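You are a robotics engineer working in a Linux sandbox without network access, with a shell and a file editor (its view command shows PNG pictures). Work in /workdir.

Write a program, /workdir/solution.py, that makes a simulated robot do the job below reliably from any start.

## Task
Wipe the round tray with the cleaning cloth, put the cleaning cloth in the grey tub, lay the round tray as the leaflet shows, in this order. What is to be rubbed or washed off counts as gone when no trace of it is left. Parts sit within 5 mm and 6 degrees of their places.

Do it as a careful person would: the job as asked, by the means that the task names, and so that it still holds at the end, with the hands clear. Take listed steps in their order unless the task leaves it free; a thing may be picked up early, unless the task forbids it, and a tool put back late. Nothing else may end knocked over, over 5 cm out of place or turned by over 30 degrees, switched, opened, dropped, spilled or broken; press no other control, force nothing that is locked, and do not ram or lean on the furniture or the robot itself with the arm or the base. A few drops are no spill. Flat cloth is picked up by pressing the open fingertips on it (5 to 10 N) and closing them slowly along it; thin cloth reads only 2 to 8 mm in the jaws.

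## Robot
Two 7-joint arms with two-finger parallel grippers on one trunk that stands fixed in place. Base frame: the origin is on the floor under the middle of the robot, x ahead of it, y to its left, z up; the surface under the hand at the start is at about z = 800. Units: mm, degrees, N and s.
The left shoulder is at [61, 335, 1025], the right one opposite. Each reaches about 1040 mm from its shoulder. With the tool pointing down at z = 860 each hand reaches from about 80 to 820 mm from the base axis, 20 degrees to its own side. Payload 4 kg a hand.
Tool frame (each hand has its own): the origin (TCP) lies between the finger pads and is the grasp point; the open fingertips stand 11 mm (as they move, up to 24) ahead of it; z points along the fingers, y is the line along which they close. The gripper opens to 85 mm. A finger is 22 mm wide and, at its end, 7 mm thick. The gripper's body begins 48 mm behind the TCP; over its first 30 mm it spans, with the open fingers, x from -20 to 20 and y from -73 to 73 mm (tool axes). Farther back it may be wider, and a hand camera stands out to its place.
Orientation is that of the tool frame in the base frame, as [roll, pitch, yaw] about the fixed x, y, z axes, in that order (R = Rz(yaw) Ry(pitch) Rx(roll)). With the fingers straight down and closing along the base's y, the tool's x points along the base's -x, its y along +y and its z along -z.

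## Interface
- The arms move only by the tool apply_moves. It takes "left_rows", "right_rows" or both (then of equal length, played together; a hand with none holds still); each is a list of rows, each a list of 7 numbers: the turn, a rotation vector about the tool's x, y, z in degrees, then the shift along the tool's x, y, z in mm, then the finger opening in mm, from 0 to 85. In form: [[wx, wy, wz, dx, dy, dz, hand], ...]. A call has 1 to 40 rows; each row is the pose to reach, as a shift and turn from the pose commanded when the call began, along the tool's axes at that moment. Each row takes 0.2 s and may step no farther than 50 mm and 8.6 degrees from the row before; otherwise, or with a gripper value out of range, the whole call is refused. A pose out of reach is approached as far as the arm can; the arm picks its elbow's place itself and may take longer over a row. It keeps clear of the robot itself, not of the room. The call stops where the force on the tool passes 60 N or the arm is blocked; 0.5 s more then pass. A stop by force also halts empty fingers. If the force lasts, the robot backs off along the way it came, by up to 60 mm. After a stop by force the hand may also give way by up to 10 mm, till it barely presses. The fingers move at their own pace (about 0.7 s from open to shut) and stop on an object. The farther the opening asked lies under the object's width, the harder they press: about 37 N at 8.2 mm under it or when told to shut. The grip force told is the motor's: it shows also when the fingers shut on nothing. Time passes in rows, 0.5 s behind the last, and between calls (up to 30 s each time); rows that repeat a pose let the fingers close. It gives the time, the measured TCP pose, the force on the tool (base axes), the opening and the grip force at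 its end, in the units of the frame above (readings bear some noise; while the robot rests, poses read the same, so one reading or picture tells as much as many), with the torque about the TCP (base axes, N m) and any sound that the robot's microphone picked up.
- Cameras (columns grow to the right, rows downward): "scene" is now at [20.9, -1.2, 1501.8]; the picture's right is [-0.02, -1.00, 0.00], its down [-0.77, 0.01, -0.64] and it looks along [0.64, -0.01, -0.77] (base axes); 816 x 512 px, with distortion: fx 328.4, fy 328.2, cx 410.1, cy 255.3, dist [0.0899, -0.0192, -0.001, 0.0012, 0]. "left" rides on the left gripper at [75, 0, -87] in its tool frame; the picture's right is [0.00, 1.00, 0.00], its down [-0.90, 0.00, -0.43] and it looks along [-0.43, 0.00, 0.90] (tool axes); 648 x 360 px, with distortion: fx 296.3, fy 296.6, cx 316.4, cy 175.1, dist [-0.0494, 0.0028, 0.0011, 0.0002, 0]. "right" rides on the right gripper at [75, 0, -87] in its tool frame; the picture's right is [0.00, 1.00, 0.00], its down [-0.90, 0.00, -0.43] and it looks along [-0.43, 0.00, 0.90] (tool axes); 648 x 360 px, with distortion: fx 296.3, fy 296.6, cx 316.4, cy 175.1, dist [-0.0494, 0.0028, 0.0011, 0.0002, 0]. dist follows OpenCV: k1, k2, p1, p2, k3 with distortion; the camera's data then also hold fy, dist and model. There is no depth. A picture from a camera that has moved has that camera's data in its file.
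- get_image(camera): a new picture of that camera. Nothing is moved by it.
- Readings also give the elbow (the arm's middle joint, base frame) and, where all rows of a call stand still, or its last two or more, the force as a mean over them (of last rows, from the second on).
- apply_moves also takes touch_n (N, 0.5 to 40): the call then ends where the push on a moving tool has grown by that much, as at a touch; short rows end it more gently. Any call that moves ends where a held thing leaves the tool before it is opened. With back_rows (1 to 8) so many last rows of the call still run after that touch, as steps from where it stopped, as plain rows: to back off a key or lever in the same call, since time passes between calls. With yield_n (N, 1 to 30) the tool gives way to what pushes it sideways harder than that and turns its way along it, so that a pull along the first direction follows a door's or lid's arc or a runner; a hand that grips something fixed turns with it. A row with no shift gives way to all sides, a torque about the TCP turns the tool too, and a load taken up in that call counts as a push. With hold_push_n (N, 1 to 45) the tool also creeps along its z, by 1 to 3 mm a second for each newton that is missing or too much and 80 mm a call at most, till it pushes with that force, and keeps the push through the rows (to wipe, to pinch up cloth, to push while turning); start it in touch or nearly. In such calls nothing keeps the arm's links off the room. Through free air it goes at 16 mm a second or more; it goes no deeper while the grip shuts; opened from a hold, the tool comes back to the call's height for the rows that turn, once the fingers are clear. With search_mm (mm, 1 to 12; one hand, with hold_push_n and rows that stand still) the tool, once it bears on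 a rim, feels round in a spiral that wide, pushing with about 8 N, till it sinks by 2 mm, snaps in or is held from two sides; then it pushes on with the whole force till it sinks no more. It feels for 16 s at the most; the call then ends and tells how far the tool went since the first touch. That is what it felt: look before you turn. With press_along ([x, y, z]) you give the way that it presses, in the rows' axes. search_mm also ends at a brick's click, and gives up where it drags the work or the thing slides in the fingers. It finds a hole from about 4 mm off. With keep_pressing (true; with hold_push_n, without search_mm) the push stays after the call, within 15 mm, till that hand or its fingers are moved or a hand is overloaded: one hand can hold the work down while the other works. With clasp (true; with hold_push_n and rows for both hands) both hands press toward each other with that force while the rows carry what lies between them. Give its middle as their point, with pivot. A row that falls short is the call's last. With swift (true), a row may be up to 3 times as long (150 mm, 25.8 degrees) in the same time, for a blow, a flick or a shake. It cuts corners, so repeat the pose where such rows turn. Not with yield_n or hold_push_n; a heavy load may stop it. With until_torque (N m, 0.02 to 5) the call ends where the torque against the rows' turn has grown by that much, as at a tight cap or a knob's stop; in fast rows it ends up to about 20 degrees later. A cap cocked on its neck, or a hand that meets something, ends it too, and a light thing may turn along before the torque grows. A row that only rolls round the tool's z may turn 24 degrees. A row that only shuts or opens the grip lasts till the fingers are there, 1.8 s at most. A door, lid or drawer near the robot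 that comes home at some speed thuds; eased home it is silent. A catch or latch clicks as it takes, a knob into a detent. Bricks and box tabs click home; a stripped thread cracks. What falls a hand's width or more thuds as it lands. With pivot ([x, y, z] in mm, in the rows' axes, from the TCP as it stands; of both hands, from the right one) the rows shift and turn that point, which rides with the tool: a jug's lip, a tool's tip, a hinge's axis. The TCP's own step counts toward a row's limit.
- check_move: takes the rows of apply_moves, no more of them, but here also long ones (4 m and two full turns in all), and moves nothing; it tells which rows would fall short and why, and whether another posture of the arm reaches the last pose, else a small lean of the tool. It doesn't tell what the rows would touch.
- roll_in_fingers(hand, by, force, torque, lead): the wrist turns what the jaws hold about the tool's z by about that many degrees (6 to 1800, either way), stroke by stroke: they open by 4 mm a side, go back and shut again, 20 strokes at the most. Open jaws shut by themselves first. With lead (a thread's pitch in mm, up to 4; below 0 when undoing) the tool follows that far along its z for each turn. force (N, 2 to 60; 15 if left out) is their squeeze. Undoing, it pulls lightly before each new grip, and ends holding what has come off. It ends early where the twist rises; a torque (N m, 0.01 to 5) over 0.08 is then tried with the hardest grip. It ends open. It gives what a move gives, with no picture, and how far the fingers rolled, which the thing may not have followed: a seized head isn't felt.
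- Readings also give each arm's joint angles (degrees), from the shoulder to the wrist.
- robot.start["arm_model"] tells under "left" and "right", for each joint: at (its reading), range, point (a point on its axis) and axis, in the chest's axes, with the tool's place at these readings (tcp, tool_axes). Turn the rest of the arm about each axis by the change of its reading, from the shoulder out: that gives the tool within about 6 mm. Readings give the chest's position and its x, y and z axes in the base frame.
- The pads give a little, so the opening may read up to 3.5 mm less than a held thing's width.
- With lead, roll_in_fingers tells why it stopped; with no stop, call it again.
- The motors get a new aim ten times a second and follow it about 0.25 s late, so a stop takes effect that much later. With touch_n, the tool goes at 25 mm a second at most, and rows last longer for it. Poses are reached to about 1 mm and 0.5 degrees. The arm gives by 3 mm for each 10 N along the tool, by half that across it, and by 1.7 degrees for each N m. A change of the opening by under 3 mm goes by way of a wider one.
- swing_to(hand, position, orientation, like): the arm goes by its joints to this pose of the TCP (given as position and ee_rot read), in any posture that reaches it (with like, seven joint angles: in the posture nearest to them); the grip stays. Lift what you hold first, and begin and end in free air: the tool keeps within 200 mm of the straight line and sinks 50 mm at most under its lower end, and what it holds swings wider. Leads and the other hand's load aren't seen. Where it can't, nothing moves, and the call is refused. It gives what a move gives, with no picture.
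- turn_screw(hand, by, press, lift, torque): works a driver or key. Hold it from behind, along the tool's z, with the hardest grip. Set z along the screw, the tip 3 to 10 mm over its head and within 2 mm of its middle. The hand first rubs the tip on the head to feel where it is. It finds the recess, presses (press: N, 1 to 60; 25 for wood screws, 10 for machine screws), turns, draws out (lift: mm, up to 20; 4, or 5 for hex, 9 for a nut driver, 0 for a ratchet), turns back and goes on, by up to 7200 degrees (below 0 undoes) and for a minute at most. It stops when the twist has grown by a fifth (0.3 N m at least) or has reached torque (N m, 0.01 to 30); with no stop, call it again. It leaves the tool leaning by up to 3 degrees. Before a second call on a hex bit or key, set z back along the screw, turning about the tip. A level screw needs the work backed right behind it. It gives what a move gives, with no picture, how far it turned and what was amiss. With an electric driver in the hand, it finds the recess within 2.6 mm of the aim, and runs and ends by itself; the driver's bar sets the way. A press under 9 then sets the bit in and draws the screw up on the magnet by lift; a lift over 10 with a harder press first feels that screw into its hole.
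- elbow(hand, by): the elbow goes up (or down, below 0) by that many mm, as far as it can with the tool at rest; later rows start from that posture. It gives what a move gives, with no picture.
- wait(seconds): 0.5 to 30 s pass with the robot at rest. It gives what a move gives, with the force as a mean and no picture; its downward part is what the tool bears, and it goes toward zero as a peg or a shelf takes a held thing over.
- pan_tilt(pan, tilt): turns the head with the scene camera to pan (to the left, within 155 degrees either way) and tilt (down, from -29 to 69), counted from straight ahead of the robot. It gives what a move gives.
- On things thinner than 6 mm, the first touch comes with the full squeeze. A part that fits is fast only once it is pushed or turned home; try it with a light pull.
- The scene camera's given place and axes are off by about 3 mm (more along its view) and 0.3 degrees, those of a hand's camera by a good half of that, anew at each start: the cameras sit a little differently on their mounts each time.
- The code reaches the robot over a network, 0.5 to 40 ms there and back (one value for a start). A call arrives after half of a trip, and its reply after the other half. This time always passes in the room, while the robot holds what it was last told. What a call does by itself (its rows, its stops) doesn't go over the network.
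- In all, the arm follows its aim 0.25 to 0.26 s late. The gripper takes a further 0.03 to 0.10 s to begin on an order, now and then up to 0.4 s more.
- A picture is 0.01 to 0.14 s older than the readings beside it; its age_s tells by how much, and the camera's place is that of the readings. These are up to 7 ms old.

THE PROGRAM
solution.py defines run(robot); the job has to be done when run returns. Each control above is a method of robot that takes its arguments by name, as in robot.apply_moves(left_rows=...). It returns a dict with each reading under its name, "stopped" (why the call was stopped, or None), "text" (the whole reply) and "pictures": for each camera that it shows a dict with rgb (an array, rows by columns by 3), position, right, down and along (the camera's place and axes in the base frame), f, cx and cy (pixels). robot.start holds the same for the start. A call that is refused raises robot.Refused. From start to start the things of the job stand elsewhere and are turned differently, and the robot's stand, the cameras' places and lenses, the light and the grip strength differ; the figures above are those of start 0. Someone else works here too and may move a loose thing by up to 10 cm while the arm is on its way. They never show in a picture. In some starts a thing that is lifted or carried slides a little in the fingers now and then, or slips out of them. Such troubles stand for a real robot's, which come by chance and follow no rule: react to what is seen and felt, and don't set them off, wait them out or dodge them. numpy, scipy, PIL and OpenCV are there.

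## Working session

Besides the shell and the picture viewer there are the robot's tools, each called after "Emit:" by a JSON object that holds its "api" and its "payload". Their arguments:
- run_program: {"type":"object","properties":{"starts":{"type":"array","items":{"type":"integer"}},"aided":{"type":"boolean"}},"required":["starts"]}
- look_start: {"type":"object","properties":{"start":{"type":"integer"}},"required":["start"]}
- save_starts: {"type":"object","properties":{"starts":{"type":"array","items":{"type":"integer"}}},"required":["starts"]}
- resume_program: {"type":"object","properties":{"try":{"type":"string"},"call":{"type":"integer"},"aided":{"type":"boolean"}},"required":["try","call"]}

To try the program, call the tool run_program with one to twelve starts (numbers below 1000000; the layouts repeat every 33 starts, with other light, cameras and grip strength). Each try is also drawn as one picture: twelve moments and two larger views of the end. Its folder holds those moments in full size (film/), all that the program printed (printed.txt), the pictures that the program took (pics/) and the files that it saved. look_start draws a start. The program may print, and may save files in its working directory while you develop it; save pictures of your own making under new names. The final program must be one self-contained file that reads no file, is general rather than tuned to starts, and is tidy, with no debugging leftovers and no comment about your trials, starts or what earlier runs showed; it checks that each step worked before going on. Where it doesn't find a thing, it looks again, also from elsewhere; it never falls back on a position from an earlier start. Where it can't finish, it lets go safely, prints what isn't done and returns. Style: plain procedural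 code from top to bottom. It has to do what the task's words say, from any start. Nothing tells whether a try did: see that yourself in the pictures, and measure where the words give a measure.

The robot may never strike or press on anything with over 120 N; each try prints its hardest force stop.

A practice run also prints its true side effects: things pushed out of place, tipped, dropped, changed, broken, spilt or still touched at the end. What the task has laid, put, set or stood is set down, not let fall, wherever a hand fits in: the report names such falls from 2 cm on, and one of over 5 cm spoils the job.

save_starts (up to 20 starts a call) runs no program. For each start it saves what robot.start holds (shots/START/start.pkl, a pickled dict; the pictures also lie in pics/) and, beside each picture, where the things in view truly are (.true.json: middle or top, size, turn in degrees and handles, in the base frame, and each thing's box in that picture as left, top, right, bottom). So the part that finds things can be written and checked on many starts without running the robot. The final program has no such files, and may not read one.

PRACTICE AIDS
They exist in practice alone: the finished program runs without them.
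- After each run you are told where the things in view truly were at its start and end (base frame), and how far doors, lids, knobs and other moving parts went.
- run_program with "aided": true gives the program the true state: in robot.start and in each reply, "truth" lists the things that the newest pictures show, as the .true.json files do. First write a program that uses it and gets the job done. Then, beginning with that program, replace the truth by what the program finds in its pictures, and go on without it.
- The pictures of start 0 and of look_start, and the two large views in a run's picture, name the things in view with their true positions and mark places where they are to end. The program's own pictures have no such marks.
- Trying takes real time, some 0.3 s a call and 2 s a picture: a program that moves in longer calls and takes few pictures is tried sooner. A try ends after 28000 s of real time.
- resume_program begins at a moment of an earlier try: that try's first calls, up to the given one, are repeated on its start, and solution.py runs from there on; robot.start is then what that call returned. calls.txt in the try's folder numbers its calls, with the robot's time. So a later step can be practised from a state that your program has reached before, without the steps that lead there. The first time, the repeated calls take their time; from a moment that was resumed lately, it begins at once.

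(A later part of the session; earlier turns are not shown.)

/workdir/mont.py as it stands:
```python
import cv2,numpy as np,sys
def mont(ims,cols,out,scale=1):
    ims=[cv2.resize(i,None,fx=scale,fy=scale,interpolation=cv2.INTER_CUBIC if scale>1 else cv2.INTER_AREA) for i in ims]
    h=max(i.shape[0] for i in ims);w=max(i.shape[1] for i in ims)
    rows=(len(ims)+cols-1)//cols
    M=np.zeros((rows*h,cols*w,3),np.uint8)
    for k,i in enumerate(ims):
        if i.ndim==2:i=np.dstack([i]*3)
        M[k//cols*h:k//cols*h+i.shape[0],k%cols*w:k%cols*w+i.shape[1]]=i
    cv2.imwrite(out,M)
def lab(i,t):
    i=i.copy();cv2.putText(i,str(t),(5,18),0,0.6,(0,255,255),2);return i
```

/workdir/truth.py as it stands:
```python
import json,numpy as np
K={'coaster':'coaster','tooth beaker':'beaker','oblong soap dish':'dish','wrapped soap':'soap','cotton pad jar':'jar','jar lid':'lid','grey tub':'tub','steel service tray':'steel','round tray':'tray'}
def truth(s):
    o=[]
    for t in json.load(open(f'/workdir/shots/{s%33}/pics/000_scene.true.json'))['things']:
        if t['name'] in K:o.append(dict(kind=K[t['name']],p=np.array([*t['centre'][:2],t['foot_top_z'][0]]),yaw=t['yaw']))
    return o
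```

```bash
cd /workdir && cat src/e_find.py src/f_wipe.py
```

```text
# ---------------------------------------------------------------- finding things

def support(job, item):
    """The part that a thing rests on at its place, or None."""
    return next((part for part in job["parts"] if part["kind"] == RESTS_ON.get(item["kind"]) and apart(part, item) < 12), None)


def on_top(job, part):
    """The part that rests on this one, or None."""
    return next((other for other in job["parts"] if support(job, other) is part), None)


def on_tray(job, item):
    return beside(job["tray"], item["foot"]) < 0


def level(job, item):
    """The height at which a part's foot rests at its place."""
    if support(job, item) is not None:
        return support(job, item)["foot"][2] + SEAT[item["kind"]]
    return COUNTER + max([FLOOR[kind] for kind in FLOOR if beside(job[kind], item["foot"]) < 0], default=0)


def in_view(view, item):
    """The share of a thing's top edge that the picture can show."""
    u, v = project(view, item["foot"] + outline(item["kind"])[0] @ about_z(item["yaw"]).T + SHAPE[item["kind"]][3] * UP)
    return map_coordinates(view["free"], [v, u], order=1).mean()


def confirm(job, part, view):
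    """Fit a known part anew in a close view; gives how well it shows there, or 0 if it is gone."""
    if leans(part):
        score = refine(part, [view], (1, 1, 1, 1, 1, 1))["score"]
        return score if score > FAINT else 0
    rough = search(part["kind"], [view], part["foot"], (12, 12), part["foot"][2])[0]
    if rough["score"] < CLEAR:
        return rough["score"] if rough["score"] > FAINT and apart(rough, part) < 6 else 0
    fine = refine(rough, [view], (1.5, 1.5, 2, 0, 0, 2))
    part.update(foot=along_ray(fine, view, level(job, fine)), yaw=part["yaw"] + askew(fine, part))
    return rough["score"]


def all_there(job, view):
    """Whether the parts off the round tray still stand where they were, as far as the view looks down on them."""
    rays = [(part, part["foot"] - view["position"]) for part in job["parts"] if not on_tray(job, part)]
    seen = [part for part, ray in rays if np.hypot(*ray[:2]) < -ray[2] and in_view(view, part) > 0.6]
    return job["just surveyed"] or all(confirm(job, dict(part), view) for part in seen)


def follow(item, view):
    """A tray or the tub as the view shows it, at its old place or near it; None if it does not show."""
    guesses = [item] + search(item["kind"], [view], item["foot"], (110, 110), COUNTER, 3)
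    fine = max((refine(guess, [view], (5, 5, 0, 0, 0, 1.5)) for guess in guesses), key=lambda fit: fit["score"])
    return fine if fine["score"] > 0.45 else None


def may_lean(job, part):
    """Whether a part overlaps a rim or another part, or may sit cocked on what carries it."""
    base = support(job, part)
    if base is not None:
        return part["kind"] == "lid" or apart(part, base) > 4
    return clearance(others(job, part, part), underside(part)) < -0.5


def measure_lean(job, hand, part, view):
    """Fit a part's height and lean too, in views from three sides."""
    spots = [part["foot"] + about_z(bearing(hand, part["foot"])) @ [-45, side, 0] for side in (-65, 65)]
    views = [view] + [look_at(job, hand, spot) for spot in spots if viewpoint(hand, spot, 235) is not None]
    heights = level(job, part) + np.arange(0, 20 if support(job, part) else 60, 8)
    guesses = [search(part["kind"], views, part["foot"], (12, 12), z)[0] for z in heights]
    guesses = sorted(guesses, key=lambda guess: -guess["score"])[:3]
    fits = [refine(guess, views, (2, 2, 4, 9, 9, 3)) for guess in guesses]
    best = refine(max(fits, key=lambda fit: fit["score"]), views, (1, 1, 1.5, 4, 4, 2))
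    if leans(best) and best["score"] > refine(part, views, (2, 2, 1.5, 0, 0, 2))["score"] + 0.05:
        part.update(best, yaw=part["yaw"] + askew(best, part))


def look_closely(job, hand, part):
    """Look down on a part and fit it anew; gives the view, or None if the part is gone."""
    best, shown = None, 0
    part["lean"] = np.zeros(3)
    for turn in (0, 50, -50):
        if shown < CLEAR and viewpoint(hand, part["foot"], 235, turn) is not None:
            view = look_at(job, hand, part["foot"], turn=turn)
            score = confirm(job, part, view)
            if score > shown:
                best, shown = view, score
    if best is None:
        job["parts"] = [other for other in job["parts"] if other is not part]
        job["ruled out"].append(part)
    elif may_lean(job, part):
        measure_lean(job, hand, part, best)
    return best


def find_again(job, hand, part, spot):
    """Look for a part round the spot where the hand let go of it or lost it; false if it is not there."""
    view = look_at(job, hand, spot, 300)
    found = [item for z in (4, 22, 50) for item in search(part["kind"], [view], spot, (120, 120), COUNTER + z, 3)]
    known = [other for other in job["parts"] if other is not part and other["kind"] != RESTS_ON.get(part["kind"])]
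    found = [item for item in found if all(apart(item, other) > 14 for other in known) and item["score"] > FAINT]
    if found:
        part.update(max(found, key=lambda item: item["score"]))
    return look_closely(job, hand, part) is not None


def read_print(soap, view):
    """Set the soap's yaw so that its print reads upright: the upper line of it is the bolder one."""
    grid = soap["foot"] + plan_grid((0, 0), (23, 14), 0.5) @ about_z(soap["yaw"]).T
    flat = from_above(view, mix(view, DARK), grid, SHAPE["soap"][3])
    ink = (flat - cv2.morphologyEx(flat, cv2.MORPH_OPEN, np.ones((15, 15), np.uint8))).mean(axis=0)
    if ink[8:28].sum() > ink[29:49].sum():
        soap["yaw"] += 180


def look_at_tray(job):
    return look_at(job, "right", job["tray"]["foot"], 335)


def find_tray(job):
    """Find the round tray from the head, then closely from the right hand."""
    for pan in (None, -15, 15, 0):
        park(job, "right")
        if pan is not None:
            note(job, job["robot"].pan_tilt(pan=pan, tilt=48))
        for rough in search("tray", [snap(job, "scene")], (650, 0), (300, 550), COUNTER, 2):
            if rough["score"] > 0.5 and viewpoint("right", rough["foot"], 335) is not None:
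                job["tray"] = follow(rough, look_at(job, "right", rough["foot"], 335))
                if job["tray"]:
                    if apart(job["tray"], rough) < 15:
                        job["scene shift"] = job["scene shift"] + job["tray"]["foot"] - rough["foot"]
                    return
    raise RuntimeError("the round tray was not found")


def measure_tray(job):
    """Fit the round tray in three close views; what is on it has moved with it."""
    laid, before = [part for part in job["parts"] if on_tray(job, part)], job["tray"]
    job["tray"] = follow(before, look_at_tray(job))
    if job["tray"] is None:
        find_tray(job)
    views = [look_at(job, "right", job["tray"]["foot"] + [x, y, 0], 245) for x, y in ((-50, -50), (40, 0), (-50, 45))]
    job["tray"] = refine(job["tray"], views, (2, 2, 0, 0, 0, 0))
    if apart(job["tray"], before) > 3:
        for part in laid:
            part["foot"] = part["foot"] + job["tray"]["foot"] - before["foot"]


def inspect_tray(job, view):
    """See that the round tray and the parts on it are where they were; false if a part is gone."""
    seen = follow(job["tray"], view)
    if seen is None or apart(seen, job["tray"]) > 4.5:
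        measure_tray(job)
        view = look_at_tray(job)
    count = len(job["parts"])
    for part in [part for part in job["parts"] if on_tray(job, part) and on_top(job, part) is None]:
        seen = dict(part)
        if in_view(view, part) > 0.7 and (not confirm(job, seen, view) or max(apart(seen, part), abs(askew(seen, part))) > 3):
            look_closely(job, "right", part)
    return len(job["parts"]) == count


def find_parts(job, views, least):
    """Add the parts that the views show to those known on the round tray; gives the kinds still missing."""
    middle, wanted = job["tray"]["foot"], list(PARTS)
    job["parts"] = [part for part in job["parts"] if on_tray(job, part) or leans(part)]
    for part in job["parts"]:
        wanted.remove(part["kind"])
    for kind in dict.fromkeys(wanted):
        found = search(kind, views, middle + [-150, 270, 0], (310, 500), COUNTER + 2, 12)
        for base in job["parts"]:
            if base["kind"] == RESTS_ON.get(kind) and on_top(job, base) is None:
                found += search(kind, views, base["foot"], (8, 8), base["foot"][2] + SEAT[kind])
        for rough in sorted(found, key=lambda item: -item["score"]):
            taken = any(apart(part, rough) < 42 and part is not support(job, rough) for part in job["parts"])
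            mistaken = any(apart(item, rough) < 10 and item["kind"] == kind for item in job["ruled out"])
            astray = rough["foot"][0] > middle[0] - 50 and beside(job["tray"], rough["foot"]) > 60
            if kind in wanted and not (taken or mistaken or astray) and rough["score"] > least * (0.66 if kind == "beaker" else 1):
                rough["foot"][2] = level(job, rough)
                job["parts"].append(dict(rough, tries=0))
                wanted.remove(kind)
    return wanted


def overview(job, hand, shift=(0, 0)):
    """A view from high over the counter's front."""
    x, y, _ = job["tray"]["foot"]
    travel(job, hand, np.array([x - 370 + shift[0], 540 if hand == "left" else y + 200 + shift[1], 1094, 0, 18]))
    return snap(job, hand)


def survey(job):
    """Find the steel tray, the tub and all parts not yet laid, with all three cameras."""
    middle = job["tray"]["foot"]
    for shift, least in (((0, 0), 0.48), ((-40, -90), 0.44), ((40, 70), 0.38)):
        park(job, "left")
        park(job, "right")
        views = [snap(job, "scene"), overview(job, "left", shift), overview(job, "right", shift)]
        if job["parts"]:
            views.append(look_at_tray(job))
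        for kind in ("steel", "tub"):
            rough = search(kind, views, middle + [-280, 170, 0], (150, 400), COUNTER)[0]
            if rough["score"] > FAINT:
                job[kind] = refine(rough, views[2:3], (3, 3, 0, 0, 0, 1.5))
        missing = [kind for kind in ("steel", "tub") if job[kind] is None] or find_parts(job, views, least)
        job["just surveyed"] = True
        if not missing:
            return
    job["ruled out"] = []
    if job["steel"] is None or job["tub"] is None:
        raise RuntimeError("the grey tub or the steel tray was not found")


def calibrate(job, hand):
    """See one round part from three sides to learn how the hand's camera sits on its mount."""
    turns = (-80, 0, 80)
    for part in sorted(job["parts"], key=lambda item: abs(np.linalg.norm(item["foot"] - SHOULDER[hand]) - 520)):
        if is_round(part["kind"]) and all(viewpoint(hand, part["foot"], 235, turn) is not None for turn in turns):
            rows, seen = [], []
            for turn in turns:
                view = look_at(job, hand, part["foot"], turn=turn)
                rough = search(part["kind"], [view], part["foot"], (15, 15), part["foot"][2])[0]
                if rough["score"] < CLEAR:
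                    break
                seen += list(refine(rough, [view], (1.5, 1.5, 4, 0, 0, 0))["foot"] - part["foot"])
                rows += list(np.c_[np.eye(3)[:, :2], -job[hand]["axes"]])
            else:
                answer = np.linalg.lstsq(np.array(rows), np.array(seen), rcond=None)[0]
                if np.abs(np.array(rows) @ answer - seen).max() < 2.5 and np.abs(answer[2:]).max() < 9:
                    job[hand]["camera shift"] = answer[2:]
                    return


# ---------------------------------------------------------------- wiping

def cloth_points(job, view, z):
    """Where the cloth shows on the level plane at height z: brighter than the round tray, or pinker than the rest."""
    grid, eye = plan_grid(job["tray"]["foot"] + [-130, 50, 0], (290, 240), 2), view["position"]
    colour = cv2.GaussianBlur(from_above(view, view["log"], grid, z), (0, 0), 0.8)
    free = from_above(view, view["free"], grid, z) > 0.9
    for part in job["parts"]:
        if part["kind"] == "lid":
            free &= beside(part, eye + (grid - eye) * (eye[2] - part["foot"][2] - 10) / (eye[2] - z)) > 8
    rim = beside(job["tray"], eye + (grid - eye) * (eye[2] - COUNTER - SHAPE["tray"][3]) / (eye[2] - z))
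    bright, pink = colour.max(axis=2), colour @ np.float32(PINK)
    pink = pink > np.median(pink[free & (rim > 5)]) + 0.085
    bright = bright > (np.percentile(bright[free & (rim < 0)], 35) + 0.45 if (free & (rim < 0)).any() else 0)
    cloth = free & np.where(rim < -8, bright, pink & (bright | (rim > 5)))
    cloth = cv2.morphologyEx(cloth.astype(np.uint8), cv2.MORPH_OPEN, np.ones((7, 7), np.uint8))
    count, labels = cv2.connectedComponents(cv2.dilate(cloth, np.ones((7, 7), np.uint8)))
    largest = np.bincount(labels[cloth > 0], minlength=count).argmax()
    return grid[(labels == largest) & (cloth > 0)]


def find_cloth(job):
    """The cloth's points, looked for on the round tray, at the tub and beside them."""
    for kind, shift in (("tray", (0, 0, 0)), ("tub", (30, 0, 0)), ("tray", (-170, 150, 0))):
        view = look_at(job, "right", job[kind]["foot"] + shift, 335)
        if not any(shift[1:]):
            job[kind] = follow(job[kind], view) or job[kind]
        points = cloth_points(job, view, COUNTER + 15)
        if len(points) > 900:
            return points
    raise RuntimeError("the cloth was not found")


def plan_pinch(job, points):
    """A pose and opening near the cloth's middle at which the fingers meet nothing else."""
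    middle, things = points.mean(axis=0), [job[kind] for kind in FLOOR] + job["parts"]
    spots = sorted(points[::23], key=lambda point: np.linalg.norm(point - middle))
    for spot, opening, heading in product([middle] + spots, (85, 55, 35), (0, 45, -45, 90, -90)):
        pose = np.r_[spot[:2], COUNTER + 8 + fingertip(opening), heading, 10]
        if in_reach("right", pose) and clearance(things, pose[:3] + hand_points(opening) @ tool_axes(pose).T) > 3:
            return pose, opening
    raise RuntimeError("the fingers cannot get at the cloth")


def holds_cloth(job):
    return job["right"]["opening"] == 0 and 1.5 < job["right"]["width"] < 45


def fetch_cloth(job):
    """Press the open fingertips on the cloth and close them slowly along it, unless it is in the hand already."""
    arm = job["right"]
    for _ in range(5):
        if holds_cloth(job):
            return
        if arm["opening"] == 0:
            let_go(job, "right", 60)
        pose, opening = plan_pinch(job, find_cloth(job))
        travel(job, "right", raised(pose, 50), opening)
        move(job, "right", [raised(pose, -8)], touch_n=4)
        for _ in range(6):
            if not set_opening(job, "right", *np.arange(arm["width"] - 4.7, 0, -4.7), 0, 0, 0, 0, hold_push_n=8):
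                break
        move(job, "right", [raised(arm["pose"], 30)], step=15, rest=1)
    if not holds_cloth(job):
        raise RuntimeError("the cloth could not be picked up")


def carry_cloth(job, pose):
    """Take the cloth to a pose, high enough for it to hang free on the way; false if it is lost."""
    arm = job["right"]
    over_tray = max(beside(job["tray"], arm["at"]), beside(job["tray"], pose[:3])) < 0
    height = max(pose[2], arm["at"][2], COUNTER + (60 if over_tray else 175 if arm["width"] > 9 else 260))
    for _ in range(3):
        stopped = move(job, "right", [at_height(arm["pose"], height), at_height(pose, height), pose], step=35, rest=2)
        if not stopped or not holds_cloth(job):
            return holds_cloth(job)
    raise RuntimeError(f"the cloth could not be carried ({stopped})")


def rub(job, rings):
    """Rub the cloth round the tray's floor in rings; false if it leaves the fingers."""
    arm, middle = job["right"], job["tray"]["foot"][:2] - [3, 0]
    if carry_cloth(job, np.r_[middle + [rings[0], 0], COUNTER + 62, 0, 20]):
        move(job, "right", [at_height(arm["pose"], COUNTER + 26)], touch_n=3)
    for index, radius in enumerate(rings):
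        if holds_cloth(job):
            angles = np.linspace(0, 2 * np.pi, max(9, int(radius * 0.23)) + 1) * (-1) ** index
            stops = [np.r_[middle + radius * np.array([np.cos(a), np.sin(a)]), arm["at"][2], 0, 20] for a in angles]
            move(job, "right", stops, step=30, hold_push_n=6, press_along=(-UP @ arm["axes"]).tolist())
    return holds_cloth(job)


def count_specks(job, view):
    """Count the small bright points on the tray's floor."""
    grid = plan_grid(job["tray"]["foot"], (128, 128), 0.7)
    flat, free = (from_above(view, image, grid, COUNTER + FLOOR["tray"]) for image in (mix(view, CONTRAST), view["free"]))
    floor = (free > 0.9) & (beside(job["tray"], grid) < -25)
    around = cv2.dilate(flat, cv2.circle(np.zeros((11, 11), np.uint8), (5, 5), 5, 1))
    specks = (flat - around > 0.06) & (around < np.median(flat[floor]) + 0.35) & floor
    return cv2.connectedComponents(specks.astype(np.uint8))[0] - 1


def tray_is_clean(job):
    """Look at the tray past both sides of the cloth in the hand."""
    specks = 0
    for x, y in ((-10, 105), (-10, -105), (-90, -105), (-90, 105)):
        pose = np.r_[job["tray"]["foot"] + [x, y, 235], 0, 25]
        pose[:3] -= tool_axes(pose) @ CAMERA
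        if not carry_cloth(job, pose):
            return False
        view = snap(job, "right")
        job["tray"] = follow(job["tray"], view) or job["tray"]
        specks += count_specks(job, view)
    return specks < 3


def wipe_tray(job):
    """Wipe until no speck shows; false if some still do."""
    for rings in ((25, 55, 80, 99, 92, 67, 40, 12), (10, 35, 62, 88, 102, 96, 75, 48)) * 3:
        fetch_cloth(job)
        if rub(job, rings) and tray_is_clean(job):
            return True
    return False


def lower_cloth(job):
    """Lay the cloth in the hand on the floor of the tub."""
    above = np.r_[job["tub"]["foot"][:2], COUNTER + 175, wrap(job["tub"]["yaw"] + 90, 180), 0]
    for _ in range(3):
        if not carry_cloth(job, at_height(above, max(above[2], job["right"]["at"][2]))):
            return
        job["tub"] = follow(job["tub"], snap(job, "right")) or job["tub"]
        above[:2], above[3] = job["tub"]["foot"][:2], wrap(job["tub"]["yaw"] + 90, 180)
        if np.linalg.norm((job["right"]["at"] - above[:3])[:2]) < 10:
            break
    move(job, "right", [at_height(above, job["right"]["at"][2]), at_height(above, COUNTER + 85)], step=25)
    move(job, "right", [at_height(above, COUNTER + 26)], touch_n=3)
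    let_go(job, "right", 60)


def cloth_to_tub(job):
    """Put the cloth in the tub, and again if any of it shows on or beyond the rim."""
    for _ in range(4):
        fetch_cloth(job)
        lower_cloth(job)
        if job["right"]["opening"] == 0:
            let_go(job, "right", 60)
        view = look_at(job, "right", job["tub"]["foot"], 280)
        job["tub"] = follow(job["tub"], view) or job["tub"]
        points = cloth_points(job, view, COUNTER + SHAPE["tub"][3])
        if len(points) > 600 and (beside(job["tub"], points) > -2).sum() < 10:
            return
    raise RuntimeError("the cloth does not lie inside the tub")
```

```bash
cd /workdir && cat src/g_lay.py src/z_dev.py drop.py
```

```text
# ---------------------------------------------------------------- laying

def holds(job, hand):
    return job[hand]["load"] is not None and job[hand]["width"] > job[hand]["opening"] + 1.5


def check_around(job, hand, part):
    """Fit a part and its neighbours anew; false if it or another part is no longer where it was."""
    if hand == "right" and not on_tray(job, part) and not all_there(job, overview(job, hand)):
        return False
    view = look_closely(job, hand, part)
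    if view is None:
        return False
    if part["kind"] == "soap" and not leans(part):
        read_print(part, view)
    job["steel"] = refine(job["steel"], [view], (1.5, 1.5, 0, 0, 0, 0.4))
    for item in job["parts"]:
        if item is not part and not on_tray(job, item) and in_view(view, item) > 0.7 and beside(item, part["foot"]) < 100:
            confirm(job, item, view)
    return all_there(job, view)


def pick_up(job, plan):
    """Grip the part of a plan; false if something has moved or the part is not in the fingers afterwards."""
    hand, part, grip = plan["hand"], plan["part"], plan["grip"]
    arm, overlap = job[hand], SHAPE[part["kind"]][3] - grip[4] + 8 * leans(part)
    travel(job, hand, raised(plan["take"], overlap + 25), plan["wide"])
    before, view = dict(part), snap(job, hand)
    if not (confirm(job, part, view) and all_there(job, view)) or max(apart(part, before), abs(askew(part, before))) > 5:
        return False
    take = grip_pose(part, grip, plan["take"][3] + askew(part, before), plan["put"][4])
    if move(job, hand, [raised(take, overlap + 8)], touch_n=4):
        return False
    settle(job, hand, raised(take, overlap + 8))
    move(job, hand, [take], touch_n=4)
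    if arm["at"][2] < take[2] + 3:
        settle(job, hand, take)
    elif arm["at"][2] > take[2] + 3 + 4 * leans(part):
        return False
    set_opening(job, hand, *[grip[2] - 12] * 3)
    if not max(grip[2] - 4.5, 1.5) < arm["width"] < grip[2] + 4:
        return False
    plan["take"], arm["load"] = arm["pose"].copy(), plan
    return True


def carry(job, plan, pose):
    """Take the held part to a pose; false if it is lost on the way."""
    hand = plan["hand"]
    for margin in (14, 40, 100):
        if not holds(job, hand):
            return False
        stopped = move(job, hand, plan_route(job, plan, job[hand]["pose"], pose, margin), step=32, rest=1)
        if not stopped or not holds(job, hand):
            return holds(job, hand)
    raise RuntimeError(f"the {plan['part']['kind']} could not be carried ({stopped})")


def held_part(job, plan, sag):
    """Where the part in the fingers is now, if it has sunk by sag; the camera shows whether it has slid sideways."""
    arm, part, take = job[plan["hand"]], plan["part"], plan["take"]
    foot = arm["at"] + arm["axes"] @ tool_axes(take).T @ (part["foot"] - take[:3]) - sag * UP
    gripped, view = thing(part["kind"], foot, part["yaw"] + arm["pose"][3] - take[3]), snap(job, plan["hand"])
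    rough = search(part["kind"], [view], foot, (18, 18), foot[2])[0]
    if rough["score"] < 0.45:
        return gripped
    seen = refine(rough, [view], (1.5, 1.5, 3, 0, 0, 2))
    shift = along_ray(seen, view, foot[2]) - foot
    return thing(part["kind"], foot + shift * (0.5 if np.linalg.norm(shift) < 2.5 else 1), gripped["yaw"] + askew(seen, gripped))


def set_down(job, plan):
    """Carry the held part to its goal and lower it till it bears; false if it is lost or finds no seat."""
    hand, part, goal = plan["hand"], plan["part"], plan["goal"]
    arm, sag, leeway = job[hand], 0.0, min(2.6 + 0.7 * len(job["failed grips"]), 5)
    move(job, hand, [raised(plan["take"], 12)], step=7)
    if not carry(job, plan, raised(plan["put"], 20)):
        return False
    for attempt in range(4):
        held = held_part(job, plan, sag)
        turn = askew(goal, held)
        put = np.r_[goal["foot"] + about_z(turn) @ (arm["at"] - held["foot"]), arm["pose"][3] + turn, arm["pose"][4]]
        settle(job, hand, raised(put, 12))
        touched = move(job, hand, [raised(put, -9)], step=3, touch_n=3)
        error = arm["at"] - put[:3]
        if not holds(job, hand):
            return False
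        if touched and np.linalg.norm(error[:2]) < 1.8 + 0.4 * attempt and abs(error[2]) < leeway:
            part.update(goal, foot=goal["foot"] + error * [1, 1, 0], tries=part["tries"] + on_tray(job, goal))
            return True
        if support(job, goal) is None:
            sag = np.clip(sag + error[2], -10, 14)
        move(job, hand, [at_height(arm["pose"], max(put[2], arm["at"][2]) + 14)], rest=1)
    return False


def put_back(job, hand):
    """Set a part that is still in the fingers down where it was taken."""
    plan = job[hand]["load"]
    if holds(job, hand) and carry(job, plan, raised(plan["take"], 25)):
        move(job, hand, [raised(plan["take"], -9)], step=3, touch_n=3)


def transfer(job, plan):
    """Carry out one plan; false if things have to be looked for again."""
    hand, part = plan["hand"], plan["part"]
    if not job[hand]["camera shift"].any():
        calibrate(job, hand)
    if not check_around(job, hand, part):
        return False
    plan = plan_transfer(job, hand, part, plan["goal"])
    if plan is None or leans(part) and on_tray(job, plan["goal"]):
        return True
    gripped = pick_up(job, plan)
    laid = gripped and set_down(job, plan)
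    if not laid:
        job["failed grips"].append(plan["take"])
        put_back(job, hand)
    spot = np.r_[job[hand]["at"][:2], COUNTER]
    let_go(job, hand, plan["loose" if laid else "wide"])
    job["just surveyed"] = False
    if not laid:
        found = find_again(job, hand, part, spot)
        return inspect_tray(job, look_at_tray(job)) and found and gripped
    view = look_closely(job, hand, part)
    return view is not None and (not on_tray(job, part) or inspect_tray(job, view))


def what_is_left(job):
    """The empty places of the leaflet's first unfinished stage, and the parts that are not in a place."""
    spare, first = list(job["parts"]), []
    for stage in LEAFLET:
        empty = []
        for kind, x, y in stage:
            goal = thing(kind, job["tray"]["foot"] + [x, y, 0], LEAFLET_YAW)
            if support(job, goal) is not None:
                goal["foot"] = 0.3 * goal["foot"] + 0.7 * support(job, goal)["foot"]
            goal["foot"][2] = level(job, goal)
            rest = [part for part in spare if part["kind"] != kind or leans(part)
                    or max(apart(part, goal), abs(askew(part, goal)) - 1) > min(2.6 + 0.5 * part["tries"], 4.6)]
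            if len(rest) == len(spare):
                empty.append(goal)
            spare = rest
        first = first or empty
    return first, spare


def lay_tray(job):
    """Lay the parts stage by stage, until a last look shows them all in their places."""
    measure_tray(job)
    setbacks, job["just surveyed"] = 0, False
    for _ in range(45):
        goals, spare = what_is_left(job)
        if goals:
            plan = plan_next(job, goals, spare)
            fine = plan is not None and transfer(job, plan)
            setbacks += 3 * (plan is None)
        else:
            fine = inspect_tray(job, look_at_tray(job))
            if fine and not what_is_left(job)[0]:
                return
        if not fine:
            setbacks += 1
            if setbacks > 14:
                break
            survey(job)
    raise RuntimeError("not in place: " + ", ".join(goal["kind"] for goal in what_is_left(job)[0]))


# ---------------------------------------------------------------- the job

def give_up(job):
    """Set down what the hands hold and take them clear."""
    for hand in SHOULDER:
        if holds(job, hand):
            put_back(job, hand)
        elif hand == "right" and holds_cloth(job):
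            move(job, hand, [at_height(job[hand]["pose"], COUNTER + 26)], touch_n=3)
        let_go(job, hand, job[hand]["width"] + 15)
    for hand in SHOULDER:
        park(job, hand)


def run(robot):
    job = {"robot": robot, "scene shift": np.zeros(3), "tray": None, "steel": None, "tub": None,
           "parts": [], "ruled out": [], "failed grips": [], "just surveyed": False}
    for hand, heading in (("left", -180), ("right", 180)):
        job[hand] = {"pose": np.array([0.0, 0, 0, heading, 0]), "opening": 85.0, "camera shift": np.zeros(3), "load": None}
    note(job, robot.start)
    left = ["wipe the round tray", "put the cloth in the grey tub", "lay the round tray"]
    try:
        park(job, "left")
        find_tray(job)
        survey(job)
        calibrate(job, "right")
        if not wipe_tray(job):
            print("Not done: specks still show on the round tray.")
        left.pop(0)
        cloth_to_tub(job)
        left.pop(0)
        lay_tray(job)
        left.pop(0)
        park(job, "right")
    except (RuntimeError, robot.Refused) as trouble:
        print(f"Not done: {'; '.join(left) or 'take the hands clear'} ({trouble}).")
        try:
            give_up(job)
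        except (RuntimeError, robot.Refused) as trouble:
            print(f"The hands are not clear ({trouble}).")


# ================= development tail
import builtins, traceback, time as _t
_LOG = open("log.txt", "w")
np.set_printoptions(precision=1, suppress=True, linewidth=200)
_J = {}
def _s(x):
    if isinstance(x, dict) and "kind" in x:
        return f"<{x['kind']} {x['foot']} y{x['yaw']:.1f}" + (f" s{x['score']:.2f}" if 'score' in x else "") + (f" lean{x['lean'][:2]}" if x['lean'].any() else "") + ">"
    if isinstance(x, dict) and "take" in x:
        return f"<plan {x['hand']} {_s(x['part'])}->{x['goal']['foot']} w{x['grip'][2]} take{x['take']} put{x['put']} c{x['clear']:.1f} wide{x['wide']}>"
    if isinstance(x, dict): return "."
    if isinstance(x, float): return f"{x:.2f}"
    if isinstance(x, (list, tuple)): return "[" + " ".join(_s(i) for i in x[:3]) + "]"
    return str(x)
def _log(*a): builtins.print("%6.1f" % _J.get("t", 0), *a, file=_LOG, flush=True)
def print(*a): _log("PRINT", *a); builtins.print(*a)
class _Proxy:
    def __init__(s, r): s.r = r; s.start = r.start; s.Refused = r.Refused; s.n = 0
    def __getattr__(s, name):
        def f(**k):
            if name == "apply_moves" and _J.get("drop"):
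                for row in k.get("left_rows", k.get("right_rows"))[-2:]: row[6] = _J["drop"]
                _J["drop"] = None
            r = getattr(s.r, name)(**k); s.n += 1; _J["t"] = r.get("time_s", _J.get("t", 0))
            if name == "get_image": _log(f"  #{s.n} pic", k["camera"]); _J["truth"] = r.get("truth")
            elif name == "apply_moves":
                h = "left" if "left_rows" in k else "right"
                _log(f"  #{s.n} {h[0]} n{len(k[h + '_rows'])}", *[f"{a}={v}" for a, v in k.items() if "rows" not in a and a != "press_along"], np.array(r[h + "_position"]), "w", r[h + "_width"], "f", np.array(r[h + "_ft_force"]), "q", np.array(r[h + "_joint angles"]).round().astype(int), (r["stopped"] or "").replace("the force on the tool changed by as much as was asked", "TOUCH").split("; the comm")[0], *[f"{a}:{v}" for a, v in r.items() if "sound" in a or "heard" in a])
            else: _log(f"  #{s.n}", name, r.get("stopped"))
            return r
        return f
_K = {'coaster':'coaster','tooth beaker':'beaker','oblong soap dish':'dish','wrapped soap':'soap','cotton pad jar':'jar','jar lid':'lid','grey tub':'tub','steel service tray':'steel','round tray':'tray'}
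def _tr(x):
    T = [t for t in _J.get("truth") or [] if x and _K.get(t["name"]) == x["kind"]]
    if not T: return ""
    t = min(T, key=lambda t: np.linalg.norm(np.array(t["centre"][:2]) - x["foot"][:2]))
    return f"{x['kind']} err {x['foot'] + axes_of(x) @ UP * SHAPE[x['kind']][3] / 2 - t['centre']} tilt {t.get('tilt')}" + ("" if is_round(x["kind"]) else f" dyaw {wrap(x['yaw'] - t['yaw']):.1f}")
def _wrap(name):
    g = globals()[name]
    def f(*a, **k):
        r = g(*a, **k)
        if name == "held_part":
            arm, pl = a[0][a[1]["hand"]], a[1]; tn = arm["pose"][3] - pl["take"][3]
            ex = thing(r["kind"], arm["at"] + about_z(tn) @ (pl["part"]["foot"] - pl["take"][:3]), pl["part"]["yaw"] + tn)
            _J["held"] = r["foot"] - arm["at"]; _J["goal"] = pl["goal"]["foot"]
            _log("  EXP", _s(ex), _tr(ex), "FIT", _tr(r), "SLID", r["foot"] - ex["foot"], round(askew(r, ex), 1))
        if name in ("find_again", "survey"): _log("  TRUTH", *[f"{_K[t['name']]}{t['centre']}t{t['tilt']}" for t in _J.get("truth") or [] if t["name"] in _K and (t.get("tilt") or name == "find_again" and _K[t["name"]] == a[2]["kind"])])
        if name == "measure_lean": _log("  LEAN", _s(a[2]), _tr(a[2]))
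        if name == "set_down" and "held" in _J: _log("  SEAT", a[1]["part"]["kind"], a[0][a[1]["hand"]]["at"] + _J.pop("held") - _J["goal"], r)
        if name == "follow" and r: _log("  CONF", _tr(r))
        if name == "measure_tray": _log("  MEAS", _s(a[0]["tray"]), _tr(a[0]["tray"]))
        if name in ("cloth_points", "find_cloth"): _log(name, len(r), r.mean(0) if len(r) else "", "tub", beside(a[0]["tub"], r).max() if len(r) else ""); return r
        if name == "look_closely": _log(name, _s(a[2]), "=>", r is not None); return r
        if name == "confirm" and r: _log("  CONF", _tr(a[1]))
        _log(name, *[_s(x) for x in a if not (isinstance(x, dict) and "robot" in x)], "=>", _s(r))
        if name == "calibrate": _log("  shift", a[0][a[1]]["camera shift"])
        if name == "survey": _log("  SURVEY", *[_s(p) for p in a[0]["parts"] + [a[0]["steel"], a[0]["tub"]]])
        return r
    globals()[name] = f
for _n in _WRAP.split():
    if _n in globals(): _wrap(_n)
_run = run
def run(robot):
    try: _run(_Proxy(robot))
    except Exception: _log(traceback.format_exc()); builtins.print("CRASH")

_carry = carry
_R = np.random.default_rng(int(_t.time() * 1000) % 100000)
def wipe_tray(job): return True
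def carry(job, plan, pose):
    hand, kind = plan["hand"], plan["part"]["kind"]
    if _J.get(kind, 0) >= PARTS.count(kind) or not holds(job, hand): return _carry(job, plan, pose)
    _J[kind] = _J.get(kind, 0) + 1
    stops = plan_route(job, plan, job[hand]["pose"], pose, 14)
    k = min(int(_R.integers(2, len(stops) + 3)), len(stops))
    if k > 10 and move(job, hand, stops[:k - 8], step=32): return holds(job, hand)
    _J["drop"] = min(85, job[hand]["width"] + 10)
    move(job, hand, stops[k - 8 if k > 10 else 0:k], step=32)
    _log("DROP", kind, k, len(stops), job[hand]["at"])
    job[hand]["load"] = None
    return False
```

```bash
cd /workdir && ls runs | tail -30; cat summ.py sh.py ed.py moved.py; ls runs/016_start215 | head; grep -n "" runs/016_start215/log.txt | awk -F: '{print}' | sed -n '1,5p'
```

```text
014_start38
014_start41
014_start42
014_start44
014_start48
014_start52
015_start100
015_start101
015_start102
015_start105
015_start106
015_start109
015_start111
015_start112
015_start113
015_start115
015_start117
015_start48
016_start199
016_start201
016_start203
016_start204
016_start208
016_start209
016_start212
016_start215
016_start218
016_start226
016_start230
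016_start231
import sys,re,glob
for d in sys.argv[1:]:
  for f in sorted(glob.glob(f'runs/{d}*/log.txt')):
    L=open(f).read().splitlines()
    print('==',f,L[-1][:7])
    n=0
    for l in L:
        m=re.search(r'#(\d+)',l)
        if m:n=m.group(1)
        s=l[7:].strip()
        if s.startswith('PRINT') or 'Traceback' in l or 'Error' in l: print('  ',l[:6],'#',n,s[:200])
        elif re.match(r'(look_closely|inspect_tray|pick_up|set_down) ',s) and s.endswith('False'): print('  ',l[:6],'#',n,s[:110],'False')
        elif s.startswith('survey'): print('  ',l[:6],'#',n,'survey')
        elif s.startswith('shift'): print('  ',l[:6],s)
        elif s.startswith('#') and re.search(r'\] [a-zA-Z]',s.split(' q ')[-1]) and 'TOUCH' not in s and 'touch_n' not in s: print('  ',l[:6],s[:60],'...',s.split('] ')[-1][:120])
import sys,cv2,glob,os,re
from mont import *
def picmap(r):
    ns=[int(m) for m in re.findall(r'#(\d+) pic',open(f'runs/{r}/log.txt').read())]
    F=sorted(glob.glob(f'runs/{r}/pics/*.png'));return dict(zip(ns,F[len(F)-len(ns):]))
if __name__=='__main__':
  ims=[]
  for a in sys.argv[2:]:
    r,ns=a.split(':');r=r.replace('_','_start');M=picmap(r)
    for n in ns.split(','):
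        f=M[int(n)] if n[0]!='-' else list(M.values())[int(n)];im=cv2.imread(f)
        if 'scene' in f: im=im[100:460,130:778] if not os.environ.get('C') else im[100:460,260:660]
        elif os.environ.get('C'):im=im[:,120:520]
        ims.append(lab(im,f'{r[9:]} #{n}'))
  mont(ims,int(sys.argv[1]),'v/m.png',float(os.environ.get('S',1)))
def sub(f,a,b):
    f='src/'+f;s=open(f).read(); assert s.count(a)==1,(f,s.count(a),a); open(f,'w').write(s.replace(a,b))
def func(f,name,new):
    import re
    f='src/'+f;s=open(f).read();m=re.search(r'^def '+name+r'\(.*?(?=\n\n\n|\n\Z)',s,re.S|re.M);assert m,name
    open(f,'w').write(s[:m.start()]+new.strip('\n')+s[m.end():] if new else s[:m.start()]+s[m.end()+3:])
import sys,re,glob,numpy as np
from truth import truth
vec=lambda s:np.array(s.split(),float)
for d in sys.argv[1:]:
  for f in sorted(glob.glob(f'runs/{d}*/log.txt')):
    s=int(re.search(r'start(\d+)',f)[1]);T=truth(s);o=[];done=set()
    for l in open(f):
        m=re.search(r'pick_up <plan \w+ <(\w+) \[([^\]]*)\]',l)
        if m:
            p=vec(m[2]);dd=min(np.linalg.norm((t['p']-p)[:2]) for t in T if t['kind']==m[1])
            if dd>6:o.append(f'{m[1]}@{l[:6].strip()}:{dd:.0f}')
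        m=re.search(r'MEAS <(tray) \[([^\]]*)\]',l)
        if m:
            p=vec(m[2]);dd=min(np.linalg.norm((t['p']-p)[:2]) for t in T if t['kind']==m[1]);o.append(f'tray:{dd:.0f}')
        m=re.search(r'follow <(tub) .*=> <tub \[([^\]]*)\]',l)
        if m:
            p=vec(m[2]);dd=min(np.linalg.norm((t['p']-p)[:2]) for t in T if t['kind']==m[1])
            if dd>6:o.append(f'tub:{dd:.0f}')
    print(f[5:-8],*o[:9])
calls.txt
film
film.png
log.txt
pics
printed.txt
solution.py
1:   3.5   #1 l n13 [ 360.6  447.3 1128.6] w 85.3 f [-0.4  0.   0. ] q [-92  17 -82  87   8  92  96] 
2:   6.7   #2 l n13 [ 329.2  640.7 1120.2] w 85.3 f [-0.6 -0.1 -0.4] q [-108   12  -59   88   -4   74   52] 
3:   9.8   #3 r n13 [ 419.2 -298.4 1079.2] w 84.9 f [ 0.4 -0.4  0. ] q [-18   7 -16  94  -8  79  89] 
4:  12.9   #4 r n13 [ 399.2 -451.1 1095.6] w 84.9 f [-0.5 -0.1 -0.6] q [-30  -5  -4 105  -9  64  30] 
5:  12.9   #5 pic scene
```

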